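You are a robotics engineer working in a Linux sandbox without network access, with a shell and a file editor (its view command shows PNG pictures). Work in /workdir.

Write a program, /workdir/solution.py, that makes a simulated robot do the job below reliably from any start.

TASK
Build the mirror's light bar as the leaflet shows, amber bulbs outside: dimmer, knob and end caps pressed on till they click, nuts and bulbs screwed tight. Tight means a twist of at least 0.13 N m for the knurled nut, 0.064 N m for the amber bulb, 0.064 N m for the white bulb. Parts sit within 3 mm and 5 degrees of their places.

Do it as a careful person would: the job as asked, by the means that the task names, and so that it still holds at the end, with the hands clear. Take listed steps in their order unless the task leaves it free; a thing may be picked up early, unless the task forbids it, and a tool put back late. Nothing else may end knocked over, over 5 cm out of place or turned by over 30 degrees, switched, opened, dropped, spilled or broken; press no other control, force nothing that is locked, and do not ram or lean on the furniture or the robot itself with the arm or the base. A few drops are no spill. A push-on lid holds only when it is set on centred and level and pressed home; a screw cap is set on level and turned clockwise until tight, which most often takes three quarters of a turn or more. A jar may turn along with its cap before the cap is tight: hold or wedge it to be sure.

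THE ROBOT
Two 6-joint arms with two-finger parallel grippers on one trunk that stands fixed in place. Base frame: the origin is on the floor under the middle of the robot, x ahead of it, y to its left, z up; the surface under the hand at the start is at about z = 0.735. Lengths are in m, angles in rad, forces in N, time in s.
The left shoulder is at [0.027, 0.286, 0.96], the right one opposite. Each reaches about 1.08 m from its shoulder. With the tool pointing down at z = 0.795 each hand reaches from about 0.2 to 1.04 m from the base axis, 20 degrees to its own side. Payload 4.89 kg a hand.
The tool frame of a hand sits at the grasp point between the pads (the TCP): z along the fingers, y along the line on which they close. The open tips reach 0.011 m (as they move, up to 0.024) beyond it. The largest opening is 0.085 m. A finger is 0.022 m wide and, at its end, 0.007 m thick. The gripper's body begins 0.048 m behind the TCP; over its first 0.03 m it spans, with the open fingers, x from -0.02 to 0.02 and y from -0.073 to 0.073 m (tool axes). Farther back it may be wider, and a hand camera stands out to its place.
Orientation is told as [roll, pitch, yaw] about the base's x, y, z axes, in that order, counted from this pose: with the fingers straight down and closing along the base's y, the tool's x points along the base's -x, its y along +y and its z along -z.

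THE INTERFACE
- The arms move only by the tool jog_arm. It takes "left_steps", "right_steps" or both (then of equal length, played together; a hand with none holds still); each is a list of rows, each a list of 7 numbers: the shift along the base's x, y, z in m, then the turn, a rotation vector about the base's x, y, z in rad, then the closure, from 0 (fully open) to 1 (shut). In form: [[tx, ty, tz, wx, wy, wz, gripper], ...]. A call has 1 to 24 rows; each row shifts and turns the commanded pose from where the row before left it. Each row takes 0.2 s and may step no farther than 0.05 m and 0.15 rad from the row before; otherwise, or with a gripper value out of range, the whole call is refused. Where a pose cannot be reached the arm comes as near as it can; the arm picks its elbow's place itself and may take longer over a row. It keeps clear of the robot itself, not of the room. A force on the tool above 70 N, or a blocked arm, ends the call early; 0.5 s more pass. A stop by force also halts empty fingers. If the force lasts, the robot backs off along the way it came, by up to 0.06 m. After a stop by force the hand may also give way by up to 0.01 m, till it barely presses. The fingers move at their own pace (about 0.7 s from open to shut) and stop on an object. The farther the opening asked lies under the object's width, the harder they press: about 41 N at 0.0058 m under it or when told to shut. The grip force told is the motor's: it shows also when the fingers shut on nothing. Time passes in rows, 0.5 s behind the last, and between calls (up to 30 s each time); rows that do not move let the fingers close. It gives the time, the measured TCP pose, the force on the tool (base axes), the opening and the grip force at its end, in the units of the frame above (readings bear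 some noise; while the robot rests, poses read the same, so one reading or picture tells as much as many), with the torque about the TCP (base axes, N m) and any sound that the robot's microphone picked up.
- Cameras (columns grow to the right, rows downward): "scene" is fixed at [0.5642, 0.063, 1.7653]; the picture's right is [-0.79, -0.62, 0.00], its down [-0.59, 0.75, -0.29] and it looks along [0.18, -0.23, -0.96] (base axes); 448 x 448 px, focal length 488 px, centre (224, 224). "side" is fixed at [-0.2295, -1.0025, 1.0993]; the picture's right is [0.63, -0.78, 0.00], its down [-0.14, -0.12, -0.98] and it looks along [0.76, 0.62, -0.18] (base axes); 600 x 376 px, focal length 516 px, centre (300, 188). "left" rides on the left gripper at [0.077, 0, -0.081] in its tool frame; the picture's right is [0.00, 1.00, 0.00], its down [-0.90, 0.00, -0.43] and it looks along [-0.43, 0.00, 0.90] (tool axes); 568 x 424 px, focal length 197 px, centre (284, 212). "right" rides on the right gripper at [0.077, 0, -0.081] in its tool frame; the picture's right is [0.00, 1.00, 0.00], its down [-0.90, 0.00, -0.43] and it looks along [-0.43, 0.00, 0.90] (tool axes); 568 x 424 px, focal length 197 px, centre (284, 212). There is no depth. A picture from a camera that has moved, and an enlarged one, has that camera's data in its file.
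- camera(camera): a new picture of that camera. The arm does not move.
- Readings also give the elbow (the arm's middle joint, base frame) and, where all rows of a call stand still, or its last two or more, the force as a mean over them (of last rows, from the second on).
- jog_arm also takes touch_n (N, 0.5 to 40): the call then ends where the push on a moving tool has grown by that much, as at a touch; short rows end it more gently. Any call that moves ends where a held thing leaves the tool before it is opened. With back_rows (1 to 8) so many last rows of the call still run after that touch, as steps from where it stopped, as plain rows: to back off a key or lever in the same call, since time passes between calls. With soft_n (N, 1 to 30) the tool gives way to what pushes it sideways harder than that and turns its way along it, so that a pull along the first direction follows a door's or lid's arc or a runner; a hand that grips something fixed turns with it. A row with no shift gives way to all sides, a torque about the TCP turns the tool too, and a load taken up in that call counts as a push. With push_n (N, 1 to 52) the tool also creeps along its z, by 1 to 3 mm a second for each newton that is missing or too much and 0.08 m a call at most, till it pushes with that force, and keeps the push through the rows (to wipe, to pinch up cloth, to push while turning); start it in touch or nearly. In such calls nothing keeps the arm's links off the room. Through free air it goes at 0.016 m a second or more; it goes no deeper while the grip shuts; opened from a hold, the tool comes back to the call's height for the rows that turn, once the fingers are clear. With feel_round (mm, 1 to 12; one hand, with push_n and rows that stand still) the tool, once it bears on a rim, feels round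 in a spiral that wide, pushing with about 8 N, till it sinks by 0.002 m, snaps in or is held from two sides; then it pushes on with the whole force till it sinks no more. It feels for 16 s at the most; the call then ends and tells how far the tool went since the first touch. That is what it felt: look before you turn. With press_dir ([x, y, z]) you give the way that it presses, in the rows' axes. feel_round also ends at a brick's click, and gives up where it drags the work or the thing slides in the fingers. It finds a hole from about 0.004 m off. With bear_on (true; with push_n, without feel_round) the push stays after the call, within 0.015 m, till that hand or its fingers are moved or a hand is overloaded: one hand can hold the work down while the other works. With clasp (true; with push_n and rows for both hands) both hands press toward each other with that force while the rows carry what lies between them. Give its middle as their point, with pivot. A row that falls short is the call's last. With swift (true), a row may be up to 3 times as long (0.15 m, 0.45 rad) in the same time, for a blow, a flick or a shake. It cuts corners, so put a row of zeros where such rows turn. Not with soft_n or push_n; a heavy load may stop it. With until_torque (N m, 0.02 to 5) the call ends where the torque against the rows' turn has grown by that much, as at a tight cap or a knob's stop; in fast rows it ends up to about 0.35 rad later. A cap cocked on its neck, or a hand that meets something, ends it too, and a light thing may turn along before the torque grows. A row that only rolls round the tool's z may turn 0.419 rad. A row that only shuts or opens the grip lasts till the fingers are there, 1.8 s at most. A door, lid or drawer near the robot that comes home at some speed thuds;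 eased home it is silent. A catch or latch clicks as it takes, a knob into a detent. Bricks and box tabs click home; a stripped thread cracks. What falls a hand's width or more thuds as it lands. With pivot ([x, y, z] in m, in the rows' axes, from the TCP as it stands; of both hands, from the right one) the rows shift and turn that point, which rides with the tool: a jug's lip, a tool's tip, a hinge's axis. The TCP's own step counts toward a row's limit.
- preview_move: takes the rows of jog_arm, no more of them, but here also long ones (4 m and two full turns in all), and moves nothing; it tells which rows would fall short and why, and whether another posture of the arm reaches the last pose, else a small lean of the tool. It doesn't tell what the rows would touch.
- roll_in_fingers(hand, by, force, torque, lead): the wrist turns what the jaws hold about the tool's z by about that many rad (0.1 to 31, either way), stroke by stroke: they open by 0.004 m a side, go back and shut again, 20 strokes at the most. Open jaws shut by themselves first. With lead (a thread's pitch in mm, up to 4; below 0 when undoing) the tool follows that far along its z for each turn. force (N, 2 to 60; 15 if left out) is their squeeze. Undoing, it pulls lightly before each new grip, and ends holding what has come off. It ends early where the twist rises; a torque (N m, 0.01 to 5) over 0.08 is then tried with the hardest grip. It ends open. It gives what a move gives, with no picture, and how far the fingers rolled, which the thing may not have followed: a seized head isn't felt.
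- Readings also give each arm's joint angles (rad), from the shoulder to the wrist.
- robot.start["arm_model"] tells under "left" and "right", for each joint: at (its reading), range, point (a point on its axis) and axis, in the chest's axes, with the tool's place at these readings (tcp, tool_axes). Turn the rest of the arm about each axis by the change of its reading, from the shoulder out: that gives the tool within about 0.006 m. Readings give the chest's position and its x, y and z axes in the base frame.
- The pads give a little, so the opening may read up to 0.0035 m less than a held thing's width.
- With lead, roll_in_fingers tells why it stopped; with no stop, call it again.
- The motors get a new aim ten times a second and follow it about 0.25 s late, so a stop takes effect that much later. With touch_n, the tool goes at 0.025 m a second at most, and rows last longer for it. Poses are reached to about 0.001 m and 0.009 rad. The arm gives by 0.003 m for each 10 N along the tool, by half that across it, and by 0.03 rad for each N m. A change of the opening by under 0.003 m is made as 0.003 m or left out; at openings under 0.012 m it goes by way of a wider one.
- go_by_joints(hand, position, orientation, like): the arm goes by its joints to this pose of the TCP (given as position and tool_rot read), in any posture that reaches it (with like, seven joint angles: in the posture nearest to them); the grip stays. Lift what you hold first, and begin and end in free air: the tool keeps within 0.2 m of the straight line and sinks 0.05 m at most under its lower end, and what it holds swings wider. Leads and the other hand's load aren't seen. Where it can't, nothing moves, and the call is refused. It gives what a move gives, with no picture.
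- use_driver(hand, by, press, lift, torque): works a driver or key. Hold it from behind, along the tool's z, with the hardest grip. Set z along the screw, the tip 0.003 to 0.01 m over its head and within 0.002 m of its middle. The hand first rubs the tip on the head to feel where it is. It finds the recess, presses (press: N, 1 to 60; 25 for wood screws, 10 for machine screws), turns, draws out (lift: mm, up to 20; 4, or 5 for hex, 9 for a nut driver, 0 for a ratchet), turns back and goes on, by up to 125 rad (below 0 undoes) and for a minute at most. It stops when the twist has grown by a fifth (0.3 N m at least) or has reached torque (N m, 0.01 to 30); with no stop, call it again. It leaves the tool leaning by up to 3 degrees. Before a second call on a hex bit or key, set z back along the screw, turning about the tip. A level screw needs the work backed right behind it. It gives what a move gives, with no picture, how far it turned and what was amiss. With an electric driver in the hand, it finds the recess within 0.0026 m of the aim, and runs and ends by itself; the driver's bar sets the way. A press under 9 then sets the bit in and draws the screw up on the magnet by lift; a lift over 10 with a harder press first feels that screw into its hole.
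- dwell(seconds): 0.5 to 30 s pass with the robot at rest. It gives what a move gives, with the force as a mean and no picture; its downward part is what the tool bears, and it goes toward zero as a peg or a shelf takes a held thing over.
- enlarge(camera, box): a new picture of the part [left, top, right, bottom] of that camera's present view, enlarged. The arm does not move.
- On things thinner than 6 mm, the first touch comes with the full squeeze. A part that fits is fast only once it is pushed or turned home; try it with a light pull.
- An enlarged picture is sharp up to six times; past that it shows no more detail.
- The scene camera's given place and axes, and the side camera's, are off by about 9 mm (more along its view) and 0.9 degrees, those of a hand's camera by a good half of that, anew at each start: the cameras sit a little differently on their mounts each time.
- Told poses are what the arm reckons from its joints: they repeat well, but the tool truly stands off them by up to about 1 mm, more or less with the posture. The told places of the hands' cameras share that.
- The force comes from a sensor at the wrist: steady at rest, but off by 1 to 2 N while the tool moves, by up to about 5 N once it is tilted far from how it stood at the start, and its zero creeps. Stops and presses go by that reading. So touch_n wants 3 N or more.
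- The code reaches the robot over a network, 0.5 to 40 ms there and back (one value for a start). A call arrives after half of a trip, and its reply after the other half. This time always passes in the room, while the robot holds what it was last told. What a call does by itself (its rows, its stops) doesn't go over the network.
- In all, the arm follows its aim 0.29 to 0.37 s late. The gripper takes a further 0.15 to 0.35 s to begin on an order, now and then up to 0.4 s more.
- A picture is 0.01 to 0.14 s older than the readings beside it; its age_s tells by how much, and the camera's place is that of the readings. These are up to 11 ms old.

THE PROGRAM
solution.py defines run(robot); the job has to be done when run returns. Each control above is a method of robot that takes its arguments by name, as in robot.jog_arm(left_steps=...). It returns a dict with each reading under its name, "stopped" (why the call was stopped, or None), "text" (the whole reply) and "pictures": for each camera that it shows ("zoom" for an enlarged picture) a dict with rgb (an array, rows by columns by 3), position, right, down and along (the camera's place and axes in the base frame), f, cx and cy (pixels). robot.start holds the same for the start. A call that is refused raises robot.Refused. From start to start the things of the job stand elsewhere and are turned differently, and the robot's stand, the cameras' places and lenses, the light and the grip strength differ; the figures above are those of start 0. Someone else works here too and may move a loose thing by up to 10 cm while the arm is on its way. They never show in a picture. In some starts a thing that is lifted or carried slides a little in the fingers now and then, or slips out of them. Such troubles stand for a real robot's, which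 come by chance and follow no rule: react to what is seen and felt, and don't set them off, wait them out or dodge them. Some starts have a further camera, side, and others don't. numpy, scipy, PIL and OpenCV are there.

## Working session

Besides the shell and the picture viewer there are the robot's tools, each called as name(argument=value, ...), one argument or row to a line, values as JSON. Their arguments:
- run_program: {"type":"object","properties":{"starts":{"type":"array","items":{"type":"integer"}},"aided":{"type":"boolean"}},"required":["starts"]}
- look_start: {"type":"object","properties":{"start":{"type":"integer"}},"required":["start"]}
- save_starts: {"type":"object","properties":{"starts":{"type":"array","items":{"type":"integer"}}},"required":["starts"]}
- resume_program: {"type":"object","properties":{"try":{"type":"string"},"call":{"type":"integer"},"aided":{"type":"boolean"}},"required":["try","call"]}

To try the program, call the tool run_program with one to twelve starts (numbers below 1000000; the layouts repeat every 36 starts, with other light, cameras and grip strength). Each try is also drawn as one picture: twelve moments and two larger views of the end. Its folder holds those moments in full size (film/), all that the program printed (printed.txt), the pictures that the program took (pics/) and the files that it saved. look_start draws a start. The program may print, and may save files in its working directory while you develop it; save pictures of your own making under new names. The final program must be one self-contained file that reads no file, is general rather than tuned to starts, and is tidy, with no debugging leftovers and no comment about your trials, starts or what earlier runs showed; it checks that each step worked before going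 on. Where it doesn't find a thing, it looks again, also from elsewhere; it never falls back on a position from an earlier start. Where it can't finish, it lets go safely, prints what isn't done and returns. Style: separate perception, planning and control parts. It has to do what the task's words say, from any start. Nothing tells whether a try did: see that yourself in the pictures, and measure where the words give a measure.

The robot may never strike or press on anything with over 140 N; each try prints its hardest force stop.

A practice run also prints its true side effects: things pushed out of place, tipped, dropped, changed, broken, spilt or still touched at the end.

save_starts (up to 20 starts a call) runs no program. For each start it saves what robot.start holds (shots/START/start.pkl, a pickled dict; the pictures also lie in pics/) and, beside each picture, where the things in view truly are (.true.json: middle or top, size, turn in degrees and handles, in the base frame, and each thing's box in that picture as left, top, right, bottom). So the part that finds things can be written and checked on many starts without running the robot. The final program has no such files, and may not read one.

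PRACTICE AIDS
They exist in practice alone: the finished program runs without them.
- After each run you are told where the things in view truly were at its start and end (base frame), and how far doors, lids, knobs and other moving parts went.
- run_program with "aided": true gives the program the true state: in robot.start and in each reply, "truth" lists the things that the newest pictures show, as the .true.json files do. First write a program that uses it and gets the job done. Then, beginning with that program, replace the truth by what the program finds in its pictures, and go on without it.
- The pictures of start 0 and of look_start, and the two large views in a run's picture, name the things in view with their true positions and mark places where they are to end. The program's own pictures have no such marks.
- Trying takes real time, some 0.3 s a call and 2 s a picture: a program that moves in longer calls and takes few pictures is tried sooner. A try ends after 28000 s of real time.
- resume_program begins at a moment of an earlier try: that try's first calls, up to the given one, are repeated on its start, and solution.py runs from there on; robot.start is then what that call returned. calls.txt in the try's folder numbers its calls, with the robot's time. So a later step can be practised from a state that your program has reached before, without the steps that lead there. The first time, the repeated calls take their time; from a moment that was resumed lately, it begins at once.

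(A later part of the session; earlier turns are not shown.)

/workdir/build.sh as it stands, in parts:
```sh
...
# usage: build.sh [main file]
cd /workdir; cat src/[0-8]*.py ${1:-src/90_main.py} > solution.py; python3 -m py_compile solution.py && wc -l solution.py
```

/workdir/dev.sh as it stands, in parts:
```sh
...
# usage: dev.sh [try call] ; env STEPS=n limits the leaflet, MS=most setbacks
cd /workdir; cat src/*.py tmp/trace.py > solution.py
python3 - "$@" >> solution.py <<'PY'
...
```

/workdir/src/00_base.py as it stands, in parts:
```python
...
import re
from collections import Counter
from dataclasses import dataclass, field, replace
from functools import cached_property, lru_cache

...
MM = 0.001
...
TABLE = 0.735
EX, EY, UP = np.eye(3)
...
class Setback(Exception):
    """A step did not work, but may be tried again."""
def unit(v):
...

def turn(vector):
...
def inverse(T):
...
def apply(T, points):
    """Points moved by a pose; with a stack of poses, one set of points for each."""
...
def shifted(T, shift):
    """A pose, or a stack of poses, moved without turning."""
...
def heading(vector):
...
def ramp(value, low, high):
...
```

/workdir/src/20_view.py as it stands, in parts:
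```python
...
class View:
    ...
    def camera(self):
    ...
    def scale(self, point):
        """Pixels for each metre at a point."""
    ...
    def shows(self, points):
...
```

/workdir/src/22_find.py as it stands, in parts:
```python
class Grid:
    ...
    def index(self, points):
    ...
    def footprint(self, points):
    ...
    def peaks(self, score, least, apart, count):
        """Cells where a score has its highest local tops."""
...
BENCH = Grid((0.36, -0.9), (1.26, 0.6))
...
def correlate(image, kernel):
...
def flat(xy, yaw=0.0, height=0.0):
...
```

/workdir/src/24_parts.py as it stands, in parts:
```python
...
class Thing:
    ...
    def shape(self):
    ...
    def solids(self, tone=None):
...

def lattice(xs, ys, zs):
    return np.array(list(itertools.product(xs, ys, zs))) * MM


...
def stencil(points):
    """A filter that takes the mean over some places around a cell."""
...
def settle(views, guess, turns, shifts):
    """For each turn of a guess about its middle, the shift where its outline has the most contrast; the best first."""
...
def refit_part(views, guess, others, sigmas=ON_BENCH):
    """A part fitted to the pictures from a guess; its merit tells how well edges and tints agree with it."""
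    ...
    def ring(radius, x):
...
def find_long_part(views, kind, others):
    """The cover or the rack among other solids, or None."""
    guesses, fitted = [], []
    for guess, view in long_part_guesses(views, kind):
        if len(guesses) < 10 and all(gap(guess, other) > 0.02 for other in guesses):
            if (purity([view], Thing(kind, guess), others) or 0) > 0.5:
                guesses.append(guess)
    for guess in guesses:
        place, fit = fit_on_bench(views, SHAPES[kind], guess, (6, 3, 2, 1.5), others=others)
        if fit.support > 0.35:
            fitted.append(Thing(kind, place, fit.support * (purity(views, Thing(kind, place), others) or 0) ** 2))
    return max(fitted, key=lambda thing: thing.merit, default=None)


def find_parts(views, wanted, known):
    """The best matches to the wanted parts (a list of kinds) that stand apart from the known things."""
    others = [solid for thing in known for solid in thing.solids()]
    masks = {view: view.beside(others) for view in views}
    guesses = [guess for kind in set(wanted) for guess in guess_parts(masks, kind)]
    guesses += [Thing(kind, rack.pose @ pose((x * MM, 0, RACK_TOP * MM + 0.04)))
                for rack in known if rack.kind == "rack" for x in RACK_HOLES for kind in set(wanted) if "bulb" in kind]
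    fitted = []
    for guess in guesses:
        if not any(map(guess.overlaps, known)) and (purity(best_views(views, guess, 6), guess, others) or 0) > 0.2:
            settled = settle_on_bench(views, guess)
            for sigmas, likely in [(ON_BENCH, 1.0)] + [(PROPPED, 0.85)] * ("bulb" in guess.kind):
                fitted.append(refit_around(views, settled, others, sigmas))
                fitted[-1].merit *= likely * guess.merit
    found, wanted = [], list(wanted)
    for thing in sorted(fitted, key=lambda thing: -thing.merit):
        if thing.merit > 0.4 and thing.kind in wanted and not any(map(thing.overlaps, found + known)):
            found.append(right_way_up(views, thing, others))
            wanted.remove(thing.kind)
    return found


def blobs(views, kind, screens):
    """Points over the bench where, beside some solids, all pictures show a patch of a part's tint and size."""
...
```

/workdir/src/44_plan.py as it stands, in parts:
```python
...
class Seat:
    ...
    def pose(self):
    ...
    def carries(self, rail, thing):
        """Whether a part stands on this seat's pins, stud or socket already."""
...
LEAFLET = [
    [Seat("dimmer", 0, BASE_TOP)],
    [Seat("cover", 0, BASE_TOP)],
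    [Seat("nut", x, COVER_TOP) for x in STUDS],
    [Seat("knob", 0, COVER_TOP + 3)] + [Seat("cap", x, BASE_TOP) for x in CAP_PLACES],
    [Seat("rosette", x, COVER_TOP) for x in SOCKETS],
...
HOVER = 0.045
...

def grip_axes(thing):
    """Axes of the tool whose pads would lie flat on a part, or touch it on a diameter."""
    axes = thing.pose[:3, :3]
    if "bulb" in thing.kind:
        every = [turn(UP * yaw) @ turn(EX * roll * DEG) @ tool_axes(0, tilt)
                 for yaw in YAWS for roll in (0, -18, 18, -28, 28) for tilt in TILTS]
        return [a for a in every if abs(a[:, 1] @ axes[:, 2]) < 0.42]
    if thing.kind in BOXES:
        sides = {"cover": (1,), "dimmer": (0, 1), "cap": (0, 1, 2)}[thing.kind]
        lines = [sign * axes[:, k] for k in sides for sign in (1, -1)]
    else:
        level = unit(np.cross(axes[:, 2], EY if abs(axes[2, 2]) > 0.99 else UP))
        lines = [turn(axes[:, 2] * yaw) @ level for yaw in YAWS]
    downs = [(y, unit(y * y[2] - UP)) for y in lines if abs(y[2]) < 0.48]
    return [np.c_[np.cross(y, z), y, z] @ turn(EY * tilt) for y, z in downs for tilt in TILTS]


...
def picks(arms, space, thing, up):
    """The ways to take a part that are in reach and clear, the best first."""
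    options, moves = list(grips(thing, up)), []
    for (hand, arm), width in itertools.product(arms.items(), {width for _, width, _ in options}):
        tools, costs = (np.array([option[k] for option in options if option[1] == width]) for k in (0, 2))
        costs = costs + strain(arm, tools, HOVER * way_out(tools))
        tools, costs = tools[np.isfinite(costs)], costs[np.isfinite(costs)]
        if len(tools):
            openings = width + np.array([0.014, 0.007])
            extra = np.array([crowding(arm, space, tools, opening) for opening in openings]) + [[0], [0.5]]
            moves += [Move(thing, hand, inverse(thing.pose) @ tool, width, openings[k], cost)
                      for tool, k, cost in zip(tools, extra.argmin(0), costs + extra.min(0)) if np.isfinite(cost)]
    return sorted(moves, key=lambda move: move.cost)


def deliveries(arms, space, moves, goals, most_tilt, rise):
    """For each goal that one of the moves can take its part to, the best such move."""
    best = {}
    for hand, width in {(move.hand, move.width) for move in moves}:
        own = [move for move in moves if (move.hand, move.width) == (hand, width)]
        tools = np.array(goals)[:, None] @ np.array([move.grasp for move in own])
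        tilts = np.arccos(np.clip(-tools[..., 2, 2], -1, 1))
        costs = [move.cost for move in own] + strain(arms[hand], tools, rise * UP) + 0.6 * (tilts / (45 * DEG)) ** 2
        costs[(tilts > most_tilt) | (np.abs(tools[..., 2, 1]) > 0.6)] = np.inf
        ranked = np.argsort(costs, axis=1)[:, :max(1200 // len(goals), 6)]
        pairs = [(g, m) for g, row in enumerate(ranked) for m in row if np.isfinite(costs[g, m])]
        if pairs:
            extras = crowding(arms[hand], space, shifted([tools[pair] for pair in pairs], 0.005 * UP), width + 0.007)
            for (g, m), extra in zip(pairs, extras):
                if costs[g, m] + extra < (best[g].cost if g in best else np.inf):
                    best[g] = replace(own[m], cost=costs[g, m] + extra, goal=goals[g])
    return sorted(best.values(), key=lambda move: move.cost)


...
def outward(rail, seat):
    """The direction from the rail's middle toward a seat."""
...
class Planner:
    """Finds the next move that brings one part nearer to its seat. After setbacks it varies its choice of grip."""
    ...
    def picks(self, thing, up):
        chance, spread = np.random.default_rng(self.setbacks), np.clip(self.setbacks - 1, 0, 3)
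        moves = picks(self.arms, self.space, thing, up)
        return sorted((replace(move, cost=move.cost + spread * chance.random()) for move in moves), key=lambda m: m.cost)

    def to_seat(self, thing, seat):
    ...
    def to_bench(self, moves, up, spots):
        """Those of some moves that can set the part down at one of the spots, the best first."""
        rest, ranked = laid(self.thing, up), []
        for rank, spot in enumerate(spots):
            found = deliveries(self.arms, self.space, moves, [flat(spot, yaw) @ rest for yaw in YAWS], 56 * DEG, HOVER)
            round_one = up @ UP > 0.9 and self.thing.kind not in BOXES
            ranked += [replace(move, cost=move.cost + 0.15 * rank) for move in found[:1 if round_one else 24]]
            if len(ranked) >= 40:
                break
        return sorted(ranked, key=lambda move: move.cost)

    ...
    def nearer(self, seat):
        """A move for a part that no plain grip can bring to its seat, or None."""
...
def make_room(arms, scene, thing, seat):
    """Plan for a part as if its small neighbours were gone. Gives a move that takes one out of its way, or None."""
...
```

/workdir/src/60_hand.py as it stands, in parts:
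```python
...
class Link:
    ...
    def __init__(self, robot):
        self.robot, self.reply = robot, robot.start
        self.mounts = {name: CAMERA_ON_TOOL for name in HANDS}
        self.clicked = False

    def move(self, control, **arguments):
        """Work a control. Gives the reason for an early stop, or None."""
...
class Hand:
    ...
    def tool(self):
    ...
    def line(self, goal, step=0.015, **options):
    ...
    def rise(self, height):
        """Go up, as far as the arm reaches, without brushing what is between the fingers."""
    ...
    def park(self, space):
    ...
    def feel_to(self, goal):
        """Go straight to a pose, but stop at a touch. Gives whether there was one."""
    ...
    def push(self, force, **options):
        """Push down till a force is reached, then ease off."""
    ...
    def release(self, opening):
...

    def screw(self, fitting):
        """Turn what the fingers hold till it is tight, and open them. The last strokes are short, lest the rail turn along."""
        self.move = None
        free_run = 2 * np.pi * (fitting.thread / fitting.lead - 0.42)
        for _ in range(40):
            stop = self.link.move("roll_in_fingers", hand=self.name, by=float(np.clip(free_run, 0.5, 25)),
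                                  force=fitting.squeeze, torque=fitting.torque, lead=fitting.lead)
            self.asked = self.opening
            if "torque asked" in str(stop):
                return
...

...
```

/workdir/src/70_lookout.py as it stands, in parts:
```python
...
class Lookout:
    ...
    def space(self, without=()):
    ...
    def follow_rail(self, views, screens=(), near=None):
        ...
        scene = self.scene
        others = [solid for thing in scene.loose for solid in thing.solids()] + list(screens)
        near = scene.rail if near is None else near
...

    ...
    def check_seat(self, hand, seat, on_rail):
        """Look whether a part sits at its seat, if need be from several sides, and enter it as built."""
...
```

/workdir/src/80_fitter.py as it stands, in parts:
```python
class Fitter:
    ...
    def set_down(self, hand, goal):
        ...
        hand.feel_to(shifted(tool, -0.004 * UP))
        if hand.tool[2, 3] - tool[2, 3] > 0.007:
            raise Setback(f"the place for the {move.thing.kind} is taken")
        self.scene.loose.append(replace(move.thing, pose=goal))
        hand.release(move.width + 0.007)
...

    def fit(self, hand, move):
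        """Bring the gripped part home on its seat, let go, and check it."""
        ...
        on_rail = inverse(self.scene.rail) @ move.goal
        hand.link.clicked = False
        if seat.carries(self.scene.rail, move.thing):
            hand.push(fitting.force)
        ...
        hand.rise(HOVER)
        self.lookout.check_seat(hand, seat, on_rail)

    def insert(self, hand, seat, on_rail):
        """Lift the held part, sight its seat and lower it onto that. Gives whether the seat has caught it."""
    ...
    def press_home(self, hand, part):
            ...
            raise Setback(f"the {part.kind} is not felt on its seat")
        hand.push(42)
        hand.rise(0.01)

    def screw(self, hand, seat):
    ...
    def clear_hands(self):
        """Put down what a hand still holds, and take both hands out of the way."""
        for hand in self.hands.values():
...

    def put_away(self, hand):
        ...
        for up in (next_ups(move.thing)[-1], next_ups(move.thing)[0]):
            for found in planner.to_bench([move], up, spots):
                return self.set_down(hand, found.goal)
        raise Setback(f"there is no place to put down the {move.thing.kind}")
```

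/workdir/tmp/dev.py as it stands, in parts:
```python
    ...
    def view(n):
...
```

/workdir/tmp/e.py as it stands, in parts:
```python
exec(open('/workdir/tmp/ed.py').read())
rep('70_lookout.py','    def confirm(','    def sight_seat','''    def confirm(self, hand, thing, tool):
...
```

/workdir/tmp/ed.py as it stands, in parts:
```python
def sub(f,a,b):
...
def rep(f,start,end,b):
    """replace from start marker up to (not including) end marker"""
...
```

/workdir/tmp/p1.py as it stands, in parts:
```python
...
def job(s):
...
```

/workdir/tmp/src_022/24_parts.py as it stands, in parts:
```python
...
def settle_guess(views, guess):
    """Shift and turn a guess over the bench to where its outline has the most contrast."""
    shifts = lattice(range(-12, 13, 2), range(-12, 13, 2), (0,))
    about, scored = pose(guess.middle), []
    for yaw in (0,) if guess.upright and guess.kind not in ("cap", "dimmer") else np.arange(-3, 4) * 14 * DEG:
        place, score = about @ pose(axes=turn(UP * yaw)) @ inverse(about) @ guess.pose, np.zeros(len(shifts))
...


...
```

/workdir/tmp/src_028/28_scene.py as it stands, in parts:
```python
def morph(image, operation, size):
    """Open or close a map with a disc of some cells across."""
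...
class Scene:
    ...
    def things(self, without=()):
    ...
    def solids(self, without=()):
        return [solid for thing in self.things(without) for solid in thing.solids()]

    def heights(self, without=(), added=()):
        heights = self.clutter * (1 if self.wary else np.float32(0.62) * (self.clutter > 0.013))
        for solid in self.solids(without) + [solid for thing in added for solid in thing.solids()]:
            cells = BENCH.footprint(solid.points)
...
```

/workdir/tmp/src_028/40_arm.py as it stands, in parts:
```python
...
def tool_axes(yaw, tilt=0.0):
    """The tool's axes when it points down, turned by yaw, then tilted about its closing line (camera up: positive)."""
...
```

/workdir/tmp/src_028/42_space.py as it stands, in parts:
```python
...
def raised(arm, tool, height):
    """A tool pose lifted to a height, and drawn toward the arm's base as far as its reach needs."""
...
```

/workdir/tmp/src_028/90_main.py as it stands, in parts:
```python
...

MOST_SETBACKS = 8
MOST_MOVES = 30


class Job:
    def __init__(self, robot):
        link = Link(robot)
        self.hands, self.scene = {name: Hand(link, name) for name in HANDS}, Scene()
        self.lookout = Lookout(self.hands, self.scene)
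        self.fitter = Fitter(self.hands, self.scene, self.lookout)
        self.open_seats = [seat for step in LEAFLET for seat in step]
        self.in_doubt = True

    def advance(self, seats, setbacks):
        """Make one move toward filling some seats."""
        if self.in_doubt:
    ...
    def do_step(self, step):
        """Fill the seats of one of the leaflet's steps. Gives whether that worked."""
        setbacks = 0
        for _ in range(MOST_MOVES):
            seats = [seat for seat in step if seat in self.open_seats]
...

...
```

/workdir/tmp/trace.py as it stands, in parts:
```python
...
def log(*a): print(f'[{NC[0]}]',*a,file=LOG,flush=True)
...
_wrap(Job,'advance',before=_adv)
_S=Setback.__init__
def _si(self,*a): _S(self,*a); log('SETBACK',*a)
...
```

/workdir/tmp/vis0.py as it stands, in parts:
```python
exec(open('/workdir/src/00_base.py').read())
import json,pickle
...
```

```bash
cd /workdir && cp -r src tmp/src_034 && awk 'length>120{print FILENAME":"FNR": "$0}' src/*.py; python3 -m pyflakes --version 2>&1 | head -1; python3 -m pycodestyle --version 2>&1 | head -1; python3 -m flake8 --version 2>&1 | head -1
```

```text
src/22_find.py:84:                 guesses.append((loose[BENCH.index(holes)].sum(), flat(holes.mean(0), heading(along * np.sign(along[1])))))
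src/24_parts.py:132:             score = sum(weight * correlate(maps[tint], stencil(points @ turn(UP * yaw).T)) for tint, points, weight in marks)
src/24_parts.py:158:     return settle(views, guess, [turn(UP * yaw) for yaw in yaws], lattice(range(-12, 13, 2), range(-12, 13, 2), (0,)))[0]
src/24_parts.py:206:     """Like refit_part; but a weak fit may have caught on a wrong edge, so it is also tried from a little to each side."""
src/24_parts.py:211:             tries = [refit_part(views, replace(best, pose=shifted(best.pose, shift)), others, sigmas) for shift in shifts]
src/24_parts.py:223:     face, eye = apply(thing.pose, lattice(range(-long, long + 1, 2), range(-short, short + 1, 2), (0,))), view.camera[:3, 3]
src/24_parts.py:233:     ratio = np.mean([ring(1.5, x).mean(1) / np.maximum(np.percentile(ring(6, x), 30, axis=1), 1) for x in places], 0).min()
src/24_parts.py:244:     return (2 * ramp(np.percentile(np.ptp(rings, axis=0), 65), 0.05, 0.15) - 1) * ramp(facing * view.scale(thing.middle), 500, 1000)
src/24_parts.py:323:     for point in blobs(views, kind, others) + blobs(views, kind, [solid for thing in alike for solid in thing.solids()]):
src/24_parts.py:332:     """Refine the pose of a part in the tool's frame: it may slide along the pads, most of all downward. Gives the fit too."""
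src/24_parts.py:362:     """A part that stands at a place, or up to `top` above it; its merit is the share of its outline that shows there."""
src/28_scene.py:5:     return cv2.morphologyEx(image.astype(np.uint8), operation, cv2.getStructuringElement(cv2.MORPH_ELLIPSE, (size, size))) > 0
src/28_scene.py:17:     even = morph(tinted & free & (slope < max(3.5 * np.median(np.r_[slope[tinted & free], 0]), 0.03)), cv2.MORPH_OPEN, 3)
src/40_arm.py:21:         self.upper, self.fore = (np.linalg.norm(np.cross(b - a, across)) for a, b in ((shoulder, elbow), (elbow, wrist)))
src/40_arm.py:29:         """For tool poses of any leading shape: the wrist's centre, the base's angle and the axes of the wrist's links."""
src/40_arm.py:46:         """Joint angles for tool poses of any leading shape; NaN where a joint would have less travel left than `spare`."""
src/44_plan.py:232:         return sorted((replace(move, cost=move.cost + spread * chance.random()) for move in moves), key=lambda m: m.cost)
src/44_plan.py:245:             groups = [([move for move in moves if (goal @ move.grasp - goal)[:3, 3] @ outward(self.scene.rail, seat) > 0.003],
src/44_plan.py:262:         return [BENCH.xy[cell] for cell in BENCH.peaks(np.where(room > 0.014, merit, -1).astype(np.float32), -0.5, 0.03, 8)]
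src/44_plan.py:282:         """The first of the moves that lead to the seat by way of so many stops at most, with their whole cost; or None."""
src/44_plan.py:324:         """A move that brings the part nearer by a grip that is askew, or None. The fingers turn all but a globe in line."""
src/44_plan.py:335:             return replace(move, goal=move.goal @ inverse(askew)) if "bulb" in thing.kind else replace(move, askew=askew)
src/44_plan.py:346:     places = [shifted(start, share * shift) for share in np.linspace(0, 1, 12)] if move.pulled else [move.goal] * bool(move.seat)
src/44_plan.py:394:             if move := make_room(arms, scene, thing, seat) or thing in stuck and Planner(arms, scene, thing).nearer(seat):
src/44_plan.py:401:     moves = [move for move in picks(arms, space, thing, UP) if move.grasp[2, 2] < -0.999 and np.hypot(*move.grasp[:2, 3]) < MM]
src/60_hand.py:33:     """One arm with its gripper and its camera. `move` is the move under way while it holds a part at the pose `held`."""
src/60_hand.py:139:         """Turn what the fingers hold till it is tight, and open them. The last strokes are short, lest the rail turn along."""
src/70_lookout.py:110:         higher = [raised(hand.arm, pose(above, tool_axes(yaw)), above[2]) for yaw in hand.side * np.array([0, 1.5, -1.5])]
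src/70_lookout.py:116:         """Look at a loose part from near the place where it is to be gripped, or else from higher up, and refit its pose."""
src/80_fitter.py:42:         move.thing.pose = shifted(move.goal, -0.01 * unit((move.goal - move.thing.pose)[:3, 3]))  # the fingers' play in the holes
python3.13: No module named pyflakes
python3.13: No module named pycodestyle
python3.13: No module named flake8
```

```bash
cd /workdir && python3 - <<'E'
exec(open('tmp/ed.py').read())
# ---- tidy: long lines
sub('22_find.py','''                guesses.append((loose[BENCH.index(holes)].sum(), flat(holes.mean(0), heading(along * np.sign(along[1])))))
''','''                place = flat(holes.mean(0), heading(along * np.sign(along[1])))
                guesses.append((loose[BENCH.index(holes)].sum(), place))
''')
sub('24_parts.py','''            score = sum(weight * correlate(maps[tint], stencil(points @ turn(UP * yaw).T)) for tint, points, weight in marks)
''','''            score = sum(weight * correlate(maps[tint], stencil(points @ turn(UP * yaw).T))
                        for tint, points, weight in marks)
''')
sub('24_parts.py','''    return settle(views, guess, [turn(UP * yaw) for yaw in yaws], lattice(range(-12, 13, 2), range(-12, 13, 2), (0,)))[0]
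''','''    shifts = lattice(range(-12, 13, 2), range(-12, 13, 2), (0,))
    return settle(views, guess, [turn(UP * yaw) for yaw in yaws], shifts)[0]
''')
sub('24_parts.py','''"""Like refit_part; but a weak fit may have caught on a wrong edge, so it is also tried from a little to each side."""''',
 '''"""Like refit_part; but a weak fit may have caught on a wrong edge, so it is also tried from each side."""''')
sub('24_parts.py','''            tries = [refit_part(views, replace(best, pose=shifted(best.pose, shift)), others, sigmas) for shift in shifts]
''','''            tries = [refit_part(views, replace(best, pose=shifted(best.pose, shift)), others, sigmas)
                     for shift in shifts]
''')
sub('24_parts.py','''    face, eye = apply(thing.pose, lattice(range(-long, long + 1, 2), range(-short, short + 1, 2), (0,))), view.camera[:3, 3]
''','''    face = apply(thing.pose, lattice(range(-long, long + 1, 2), range(-short, short + 1, 2), (0,)))
    eye = view.camera[:3, 3]
''')
sub('24_parts.py','''    ratio = np.mean([ring(1.5, x).mean(1) / np.maximum(np.percentile(ring(6, x), 30, axis=1), 1) for x in places], 0).min()
    return (1 - 2 * ramp(ratio, 0.65, 0.95)) * ramp(facing * view.scale(thing.middle), 200, 700)
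''','''    ratios = [ring(1.5, x).mean(1) / np.maximum(np.percentile(ring(6, x), 30, axis=1), 1) for x in places]
    return (1 - 2 * ramp(np.mean(ratios, 0).min(), 0.65, 0.95)) * ramp(facing * view.scale(thing.middle), 200, 700)
''')
sub('24_parts.py','''    return (2 * ramp(np.percentile(np.ptp(rings, axis=0), 65), 0.05, 0.15) - 1) * ramp(facing * view.scale(thing.middle), 500, 1000)
''','''    shading = np.percentile(np.ptp(rings, axis=0), 65)
    return (2 * ramp(shading, 0.05, 0.15) - 1) * ramp(facing * view.scale(thing.middle), 500, 1000)
''')
sub('24_parts.py','''    fitted = []
    for point in blobs(views, kind, others) + blobs(views, kind, [solid for thing in alike for solid in thing.solids()]):
''','''    fitted = []
    for point in blobs(views, kind, others) + blobs(views, kind, solids_of(alike)):
''')
sub('24_parts.py','''    others = [solid for thing in known for solid in thing.solids()]
    turns,''','''    others = solids_of(known)
    turns,''')
sub('24_parts.py','''    others = [solid for thing in known for solid in thing.solids()]
    masks =''','''    others = solids_of(known)
    masks =''')
sub('24_parts.py','''def lattice(xs, ys, zs):''','''def solids_of(things):
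    return [solid for thing in things for solid in thing.solids()]


def lattice(xs, ys, zs):''')
sub('28_scene.py','''        return [solid for thing in self.things(without) for solid in thing.solids()]''','''        return solids_of(self.things(without))''')
sub('28_scene.py','''self.solids(without) + [solid for thing in added for solid in thing.solids()]:''','''self.solids(without) + solids_of(added):''')
sub('70_lookout.py','''[solid for thing in scene.loose for solid in thing.solids()] + list(screens)''','''solids_of(scene.loose) + list(screens)''')
sub('24_parts.py','''"""Refine the pose of a part in the tool's frame: it may slide along the pads, most of all downward. Gives the fit too."""''',
 '''"""A held part's pose in the tool's frame, and its fit. It may slide along the pads, most of all downward."""''')
sub('24_parts.py','''"""A part that stands at a place, or up to `top` above it; its merit is the share of its outline that shows there."""''',
 '''"""A part that stands at a place, or up to `top` above it; its merit is the share of its outline that shows."""''')
sub('28_scene.py','''    return cv2.morphologyEx(image.astype(np.uint8), operation, cv2.getStructuringElement(cv2.MORPH_ELLIPSE, (size, size))) > 0
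''','''    disc = cv2.getStructuringElement(cv2.MORPH_ELLIPSE, (size, size))
    return cv2.morphologyEx(image.astype(np.uint8), operation, disc) > 0
''')
sub('28_scene.py','''    even = morph(tinted & free & (slope < max(3.5 * np.median(np.r_[slope[tinted & free], 0]), 0.03)), cv2.MORPH_OPEN, 3)
''','''    grain = np.median(np.r_[slope[tinted & free], 0])
    even = morph(tinted & free & (slope < max(3.5 * grain, 0.03)), cv2.MORPH_OPEN, 3)
''')
sub('40_arm.py','''        self.upper, self.fore = (np.linalg.norm(np.cross(b - a, across)) for a, b in ((shoulder, elbow), (elbow, wrist)))
''','''        self.upper = np.linalg.norm(np.cross(elbow - shoulder, across))
        self.fore = np.linalg.norm(np.cross(wrist - elbow, across))
''')
sub('40_arm.py','''"""For tool poses of any leading shape: the wrist's centre, the base's angle and the axes of the wrist's links."""''',
 '''"""For a stack of tool poses: the wrist's centre, the base's angle and the axes of the wrist's links."""''')
sub('40_arm.py','''"""Joint angles for tool poses of any leading shape; NaN where a joint would have less travel left than `spare`."""''',
 '''"""Joint angles for a stack of tool poses; NaN where a joint would have less travel left than `spare`."""''')
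sub('44_plan.py','''        moves = picks(self.arms, self.space, thing, up)
        return sorted((replace(move, cost=move.cost + spread * chance.random()) for move in moves), key=lambda m: m.cost)
''','''        return cheapest_first(replace(move, cost=move.cost + spread * chance.random())
                              for move in picks(self.arms, self.space, thing, up))
''')
sub('44_plan.py','''    return sorted(moves, key=lambda move: move.cost)''','''    return cheapest_first(moves)''')
sub('44_plan.py','''    return sorted(best.values(), key=lambda move: move.cost)''','''    return cheapest_first(best.values())''')
sub('44_plan.py','''        return sorted(ranked, key=lambda move: move.cost)''','''        return cheapest_first(ranked)''')
sub('44_plan.py','''def grip_axes(thing):''','''def cheapest_first(moves):
    return sorted(moves, key=lambda move: move.cost)


def grip_axes(thing):''')
sub('44_plan.py','''            groups = [([move for move in moves if (goal @ move.grasp - goal)[:3, 3] @ outward(self.scene.rail, seat) > 0.003],
                       [goal]) for goal in goals]
''','''            away = outward(self.scene.rail, seat)
            groups = [([move for move in moves if goal[:3, :3] @ move.grasp[:3, 3] @ away > 0.003], [goal])
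                      for goal in goals]
''')
sub('44_plan.py','''        return [BENCH.xy[cell] for cell in BENCH.peaks(np.where(room > 0.014, merit, -1).astype(np.float32), -0.5, 0.03, 8)]
''','''        merit = np.where(room > 0.014, merit, -1).astype(np.float32)
        return [BENCH.xy[cell] for cell in BENCH.peaks(merit, -0.5, 0.03, 8)]
''')
sub('44_plan.py','''"""The first of the moves that lead to the seat by way of so many stops at most, with their whole cost; or None."""''',
 '''"""The first move on a way to the seat with so many stops at most, bearing the whole way's cost; or None."""''')
sub('44_plan.py','''"""A move that brings the part nearer by a grip that is askew, or None. The fingers turn all but a globe in line."""''',
 '''"""A move that brings the part nearer by a grip that is askew, or None."""''')
sub('44_plan.py','''            return replace(move, goal=move.goal @ inverse(askew)) if "bulb" in thing.kind else replace(move, askew=askew)
''','''            if "bulb" in thing.kind:  # the fingers turn all but a globe in line
                return replace(move, goal=move.goal @ inverse(askew))
            return replace(move, askew=askew)
''')
sub('44_plan.py','''    places = [shifted(start, share * shift) for share in np.linspace(0, 1, 12)] if move.pulled else [move.goal] * bool(move.seat)
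''','''    places = [move.goal] if move.seat else []
    if move.pulled:
        places = [shifted(start, share * shift) for share in np.linspace(0, 1, 12)]
''')
sub('44_plan.py','''            if move := make_room(arms, scene, thing, seat) or thing in stuck and Planner(arms, scene, thing).nearer(seat):
                return move
''','''            if move := make_room(arms, scene, thing, seat):
                return move
            if thing in stuck and (move := Planner(arms, scene, thing).nearer(seat)):
                return move
''')
sub('44_plan.py','''    moves = [move for move in picks(arms, space, thing, UP) if move.grasp[2, 2] < -0.999 and np.hypot(*move.grasp[:2, 3]) < MM]
    if not moves:
        raise Setback(f"no hand can turn the {thing.kind}")
    return moves[0]
''','''    for move in picks(arms, space, thing, UP):
        if move.grasp[2, 2] < -0.999 and np.hypot(*move.grasp[:2, 3]) < MM:
            return move
    raise Setback(f"no hand can turn the {thing.kind}")
''')
sub('60_hand.py','''"""One arm with its gripper and its camera. `move` is the move under way while it holds a part at the pose `held`."""''',
 '''"""One arm with its gripper and camera. While it holds a part, at the pose `held`, `move` is the move under way."""''')
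sub('60_hand.py','''"""Turn what the fingers hold till it is tight, and open them. The last strokes are short, lest the rail turn along."""''',
 '''"""Turn what the fingers hold till it is tight. The last strokes are short, lest the rail turn along."""''')
sub('70_lookout.py','''        higher = [raised(hand.arm, pose(above, tool_axes(yaw)), above[2]) for yaw in hand.side * np.array([0, 1.5, -1.5])]
''','''        higher = [raised(hand.arm, pose(above, tool_axes(hand.side * yaw)), above[2]) for yaw in (0, 1.5, -1.5)]
''')
sub('70_lookout.py','''"""Look at a loose part from near the place where it is to be gripped, or else from higher up, and refit its pose."""''',
 '''"""Refit a loose part in a picture from near the place where it is to be gripped, or else from higher up."""''')
sub('80_fitter.py','''        move.thing.pose = shifted(move.goal, -0.01 * unit((move.goal - move.thing.pose)[:3, 3]))  # the fingers' play in the holes
''','''        play = 0.01 * unit((move.goal - move.thing.pose)[:3, 3])  # of the fingers in the holes
        move.thing.pose = shifted(move.goal, -play)
''')
# ---- the click is required
sub('80_fitter.py','''        hand.link.clicked = False
        if seat.carries(self.scene.rail, move.thing):''','''        if seat.carries(self.scene.rail, move.thing):''')
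sub('80_fitter.py','''        self.lookout.check_seat(hand, seat, on_rail)
''','''        self.lookout.check_seat(hand, seat, on_rail)
        hand.link.clicked = False
''')
sub('80_fitter.py','''        hand.push(42)
        hand.rise(0.01)
''','''        for force in (42, 50):
            if not hand.link.clicked:
                hand.push(force)
        hand.rise(0.01)
        if not hand.link.clicked:
            raise Setback(f"the {part.kind} does not click home")
''')
sub('60_hand.py','''        self.clicked = False

''','''        self.clicked = False  # whether the part that is being fitted has clicked home

''')
# ---- letting go safely
sub('60_hand.py','''    def screw(self, fitting):''','''    def let_go(self):
        """Lower the load straight down till it rests on something, and leave it there."""
        self.feel_to(shifted(self.tool, (TABLE - self.tool[2, 3]) * UP))
        self.release(self.opening + 0.01)
        self.rise(HOVER)

    def screw(self, fitting):''')
sub('80_fitter.py','''        raise Setback(f"there is no place to put down the {move.thing.kind}")
''','''        hand.let_go()
''')
sub('80_fitter.py','''            for found in planner.to_bench([move], up, spots):
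                return self.set_down(hand, found.goal)
''','''            if found := planner.to_bench([move], up, spots):
                self.set_down(hand, found[0].goal)
                return
''')
sub('80_fitter.py','''        if hand.tool[2, 3] - tool[2, 3] > 0.007:
''','''        if hand.tool[2, 3] - tool[2, 3] > 0.007:
            self.scene.firm &= ~BENCH.footprint(apply(goal, move.thing.shape.points))
''')
sub('80_fitter.py','''"""Put down what a hand still holds, and take both hands out of the way."""''','''"""Put down what a hand still holds, and lift both hands clear of the bench."""''')
rep('90_main.py','MOST_SETBACKS = 8','class Job','''MOST_SETBACKS = 8
MOST_MOVES = 30


@contextmanager
def reported(setbacks):
    """Print and list a step that fails, or whose pictures or plans can't be worked out, and go on behind it."""
    try:
        yield
    except (Setback, ArithmeticError, LookupError, ValueError, cv2.error) as setback:
        print(f"Setback: {setback}.")
        setbacks.append(setback)


''')
rep('90_main.py','        setbacks = 0\n','def run','''        setbacks = []
        for _ in range(MOST_MOVES):
            seats = [seat for seat in step if seat in self.open_seats]
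            if not seats or len(setbacks) > MOST_SETBACKS:
                break
            with reported(setbacks):
                self.advance(seats, len(setbacks))
        return not any(seat in self.open_seats for seat in step)

    def finish(self):
        """Leave nothing in the fingers, and take the hands out of the way."""
        with reported([]):
            self.fitter.clear_hands()
        for hand in self.hands.values():
            with reported([]):
                if hand.move:
                    hand.let_go()
                hand.park(self.lookout.space())


''')
sub('00_base.py','from collections import Counter\n','from collections import Counter\nfrom contextlib import contextmanager\n')
E
awk 'length>120{print FILENAME":"FNR": "$0}' src/*.py; cat src/90_main.py; cat tmp/p1.py; cat tmp/dev.py | head -40
```

```text
# ======================================================================================================================
# THE JOB
# ======================================================================================================================

MOST_SETBACKS = 8
MOST_MOVES = 30


@contextmanager
def reported(setbacks):
    """Print and list a step that fails, or whose pictures or plans can't be worked out, and go on behind it."""
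    try:
        yield
    except (Setback, ArithmeticError, LookupError, ValueError, cv2.error) as setback:
        print(f"Setback: {setback}.")
        setbacks.append(setback)


class Job:
    def __init__(self, robot):
        link = Link(robot)
        self.hands, self.scene = {name: Hand(link, name) for name in HANDS}, Scene()
        self.lookout = Lookout(self.hands, self.scene)
        self.fitter = Fitter(self.hands, self.scene, self.lookout)
        self.open_seats = [seat for step in LEAFLET for seat in step]
        self.in_doubt = True

    def advance(self, seats, setbacks):
        """Make one move toward filling some seats."""
        if self.in_doubt:
            self.fitter.clear_hands()
            self.lookout.survey([seat.kind for seat in self.open_seats], seats)
        self.in_doubt = True
        move = next_move(self.fitter.arms, self.scene, seats, setbacks)
        if move is None:
            raise Setback(f"no way is found to bring {seats[0]}")
        if self.fitter.carry_out(move):
            self.open_seats.remove(move.seat)
        self.in_doubt = False

    def do_step(self, step):
        """Fill the seats of one of the leaflet's steps. Gives whether that worked."""
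        setbacks = []
        for _ in range(MOST_MOVES):
            seats = [seat for seat in step if seat in self.open_seats]
            if not seats or len(setbacks) > MOST_SETBACKS:
                break
            with reported(setbacks):
                self.advance(seats, len(setbacks))
        return not any(seat in self.open_seats for seat in step)

    def finish(self):
        """Leave nothing in the fingers, and take the hands out of the way."""
        with reported([]):
            self.fitter.clear_hands()
        for hand in self.hands.values():
            with reported([]):
                if hand.move:
                    hand.let_go()
                hand.park(self.lookout.space())


def run(robot):
    job = Job(robot)
    all(job.do_step(step) for step in LEAFLET)
    job.finish()
    print("Not done: " + ", ".join(map(str, job.open_seats)) + "." if job.open_seats else "The light bar is built.")
exec(open('/workdir/tmp/dev.py').read())
def job(s):
    views,sc=load3(s); sc.clutter,sc.firm=pickle.load(open('tmp/maps.pkl','rb'))[s]
    for t in sc.loose: t.pose=right_way_up(views,t,sc.solids([t])).pose
    del views
    st=pickle.load(open(f'shots/{s}/start.pkl','rb')); arms={h:Arm(st,h) for h in HANDS}; out=[]; T0=time.time()
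    for step in LEAFLET:
        seats=list(step)
        for k in range(14):
            if not seats: break
            m=next_move(arms,sc,seats,0)
            if m is None: out.append(f'FAIL{[x.kind for x in seats]}'); break
            th=m.thing; tp=th.pose@m.grasp; tq=m.goal@m.grasp
            tl=lambda T:f'{angle_between(T[:3,2],-UP)/DEG:.0f}'
            if m.cost>3 or not m.seat: out.append(th.kind[:3]+f':{m.hand[0].upper()}{m.cost:.1f}'+(f'({tl(tp)},{tl(tq)})' if tl(tp)+tl(tq)!='00' else '')+('n' if m.opening-m.width<0.01 else '')+(f'skew{np.linalg.norm(turn_vector(m.askew))/DEG:.0f}' if m.opening==FULL_OPENING else '')+('' if m.seat else f'pull{gap(m.goal,th.pose):.2f}' if m.pulled else '>'))
            if m.seat: seats.remove(m.seat); sc.loose.remove(th); sc.built.append(Thing(th.kind,m.seat.pose))
            else: th.pose=m.goal
    return f'{s} {time.time()-T0:.0f}s '+' '.join(out)
import multiprocessing as mp
cv2.setNumThreads(1)
for r in mp.Pool(2).imap(job,list(map(int,sys.argv[1:])) or SET): print(r,flush=True)
import glob,json,pickle,sys,os
from PIL import Image
for _f in sorted(glob.glob('/workdir/src/[0-8]*.py')): exec(compile(open(_f).read(),_f,'exec'))
np.set_printoptions(precision=4,suppress=True,linewidth=170)
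TOOL_DOWN=np.diag([-1.,1,-1])
def toolof(st,h): return pose(st[h+'_position'],Rotation.from_euler('xyz',st[h+'_tool_rot']).as_matrix()@TOOL_DOWN)
def loadpic(f):
    p=json.load(open(f[:-4]+'.json')); p['rgb']=np.array(Image.open(f).convert('RGB')); return p
def camtool(p): return pose(p['position'],Rotation.from_matrix(np.array([p['right'],p['down'],p['along']]).T).as_matrix())@inverse(CAMERA_ON_TOOL)
def draw(view,items,scale=1,img=None,col=(255,0,255)):
    im=cv2.resize(view.rgb,None,fx=scale,fy=scale,interpolation=cv2.INTER_CUBIC) if img is None else img
    for shape,T in items:
        tc=inverse(view.camera)@T
        P,n,t=visible_outline(view,shape,tc,[])
        for q in view.pixels(apply(tc,P)):
            q=np.round((q+0.5)*scale-0.5).astype(int)
            if 0<=q[0]<im.shape[1] and 0<=q[1]<im.shape[0]: im[q[1],q[0]]=col
    return im
def grid(ims,nc,out='/workdir/tmp/g1.png',sc=1):
    H=max(i.shape[0] for i in ims);W=max(i.shape[1] for i in ims); nr=(len(ims)+nc-1)//nc
    o=np.zeros((nr*H,nc*W,3),np.uint8)
    for k,i in enumerate(ims):
        if i.ndim==2: i=np.dstack([i]*3)
        o[k//nc*H:k//nc*H+i.shape[0],k%nc*W:k%nc*W+i.shape[1]]=i
    if sc!=1: o=cv2.resize(o,None,fx=sc,fy=sc,interpolation=cv2.INTER_AREA)
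    Image.fromarray(o).save(out)
sys.path.insert(0,'/workdir/tmp')
from truth import truth
import time
def load(s,run='020'):
    D=pickle.load(open(f'/workdir/runs/{run}_start{s}/D.pkl','rb'))
    return [View(p,h,tool,op,D['mounts']) for t,h,tool,op,p in D['views']],D['rail']
SET=(0,5,9,10,12,15,16,21,26,32,33,34)
def mosaic(views,z,G=None):
    G=G or BENCH
    st=[]
    for v in views:
        px=G.pixels(v,TABLE+z); im=v.sample(v.smooth,px); m=v.sample(v.clear,px,nearest=True)>0
        im[~m]=np.nan; st.append(im)
    import warnings
```

```bash
cd /workdir && python3 - <<'E'
exec(open('tmp/ed.py').read())
sub('90_main.py','''    all(job.do_step(step) for step in LEAFLET)
''','''    for step in LEAFLET:
        if not job.do_step(step):
            break
''')
s=open('tmp/trace.py').read()
if 'traceback' not in s:
    s=s.replace("_S=Setback.__init__","""_A=Job.advance
def _adv2(*a):
    try: return _A(*a)
    except Setback: raise
    except Exception:
        import traceback; log('SETBACK GLITCH',traceback.format_exc().replace('\\n',' | ')); raise
Job.advance=_adv2
_S=Setback.__init__""")
    open('tmp/trace.py','w').write(s)
E
time python3 tmp/p1.py 0 15 33; MS=6 ./dev.sh
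```

```text
0 30s dim:R3.4(45,45)> cap:R5.0(45,45)> amb:R0.3(12,11)> cap:R4.5(45,45)> whi:L4.1(37,36)
15 36s dim:R3.4(45,45)> cov:R-3.6(25,25)skew0pull0.04 cap:R6.4(37,53)> cap:L8.9(12,12)n> cap:L5.1(53,37)> amb:L3.9(37,34)> amb:L5.1(22,19)n> whi:L3.1(30,57)
33 40s dim:R3.4(45,45)> cap:L8.5(25,25)> cap:R6.9> cap:R5.1(53,37)> cap:L5.7(53,37)>
2458 solution.py
real	1m12.626s
user	1m41.251s
sys	0m4.021s
```

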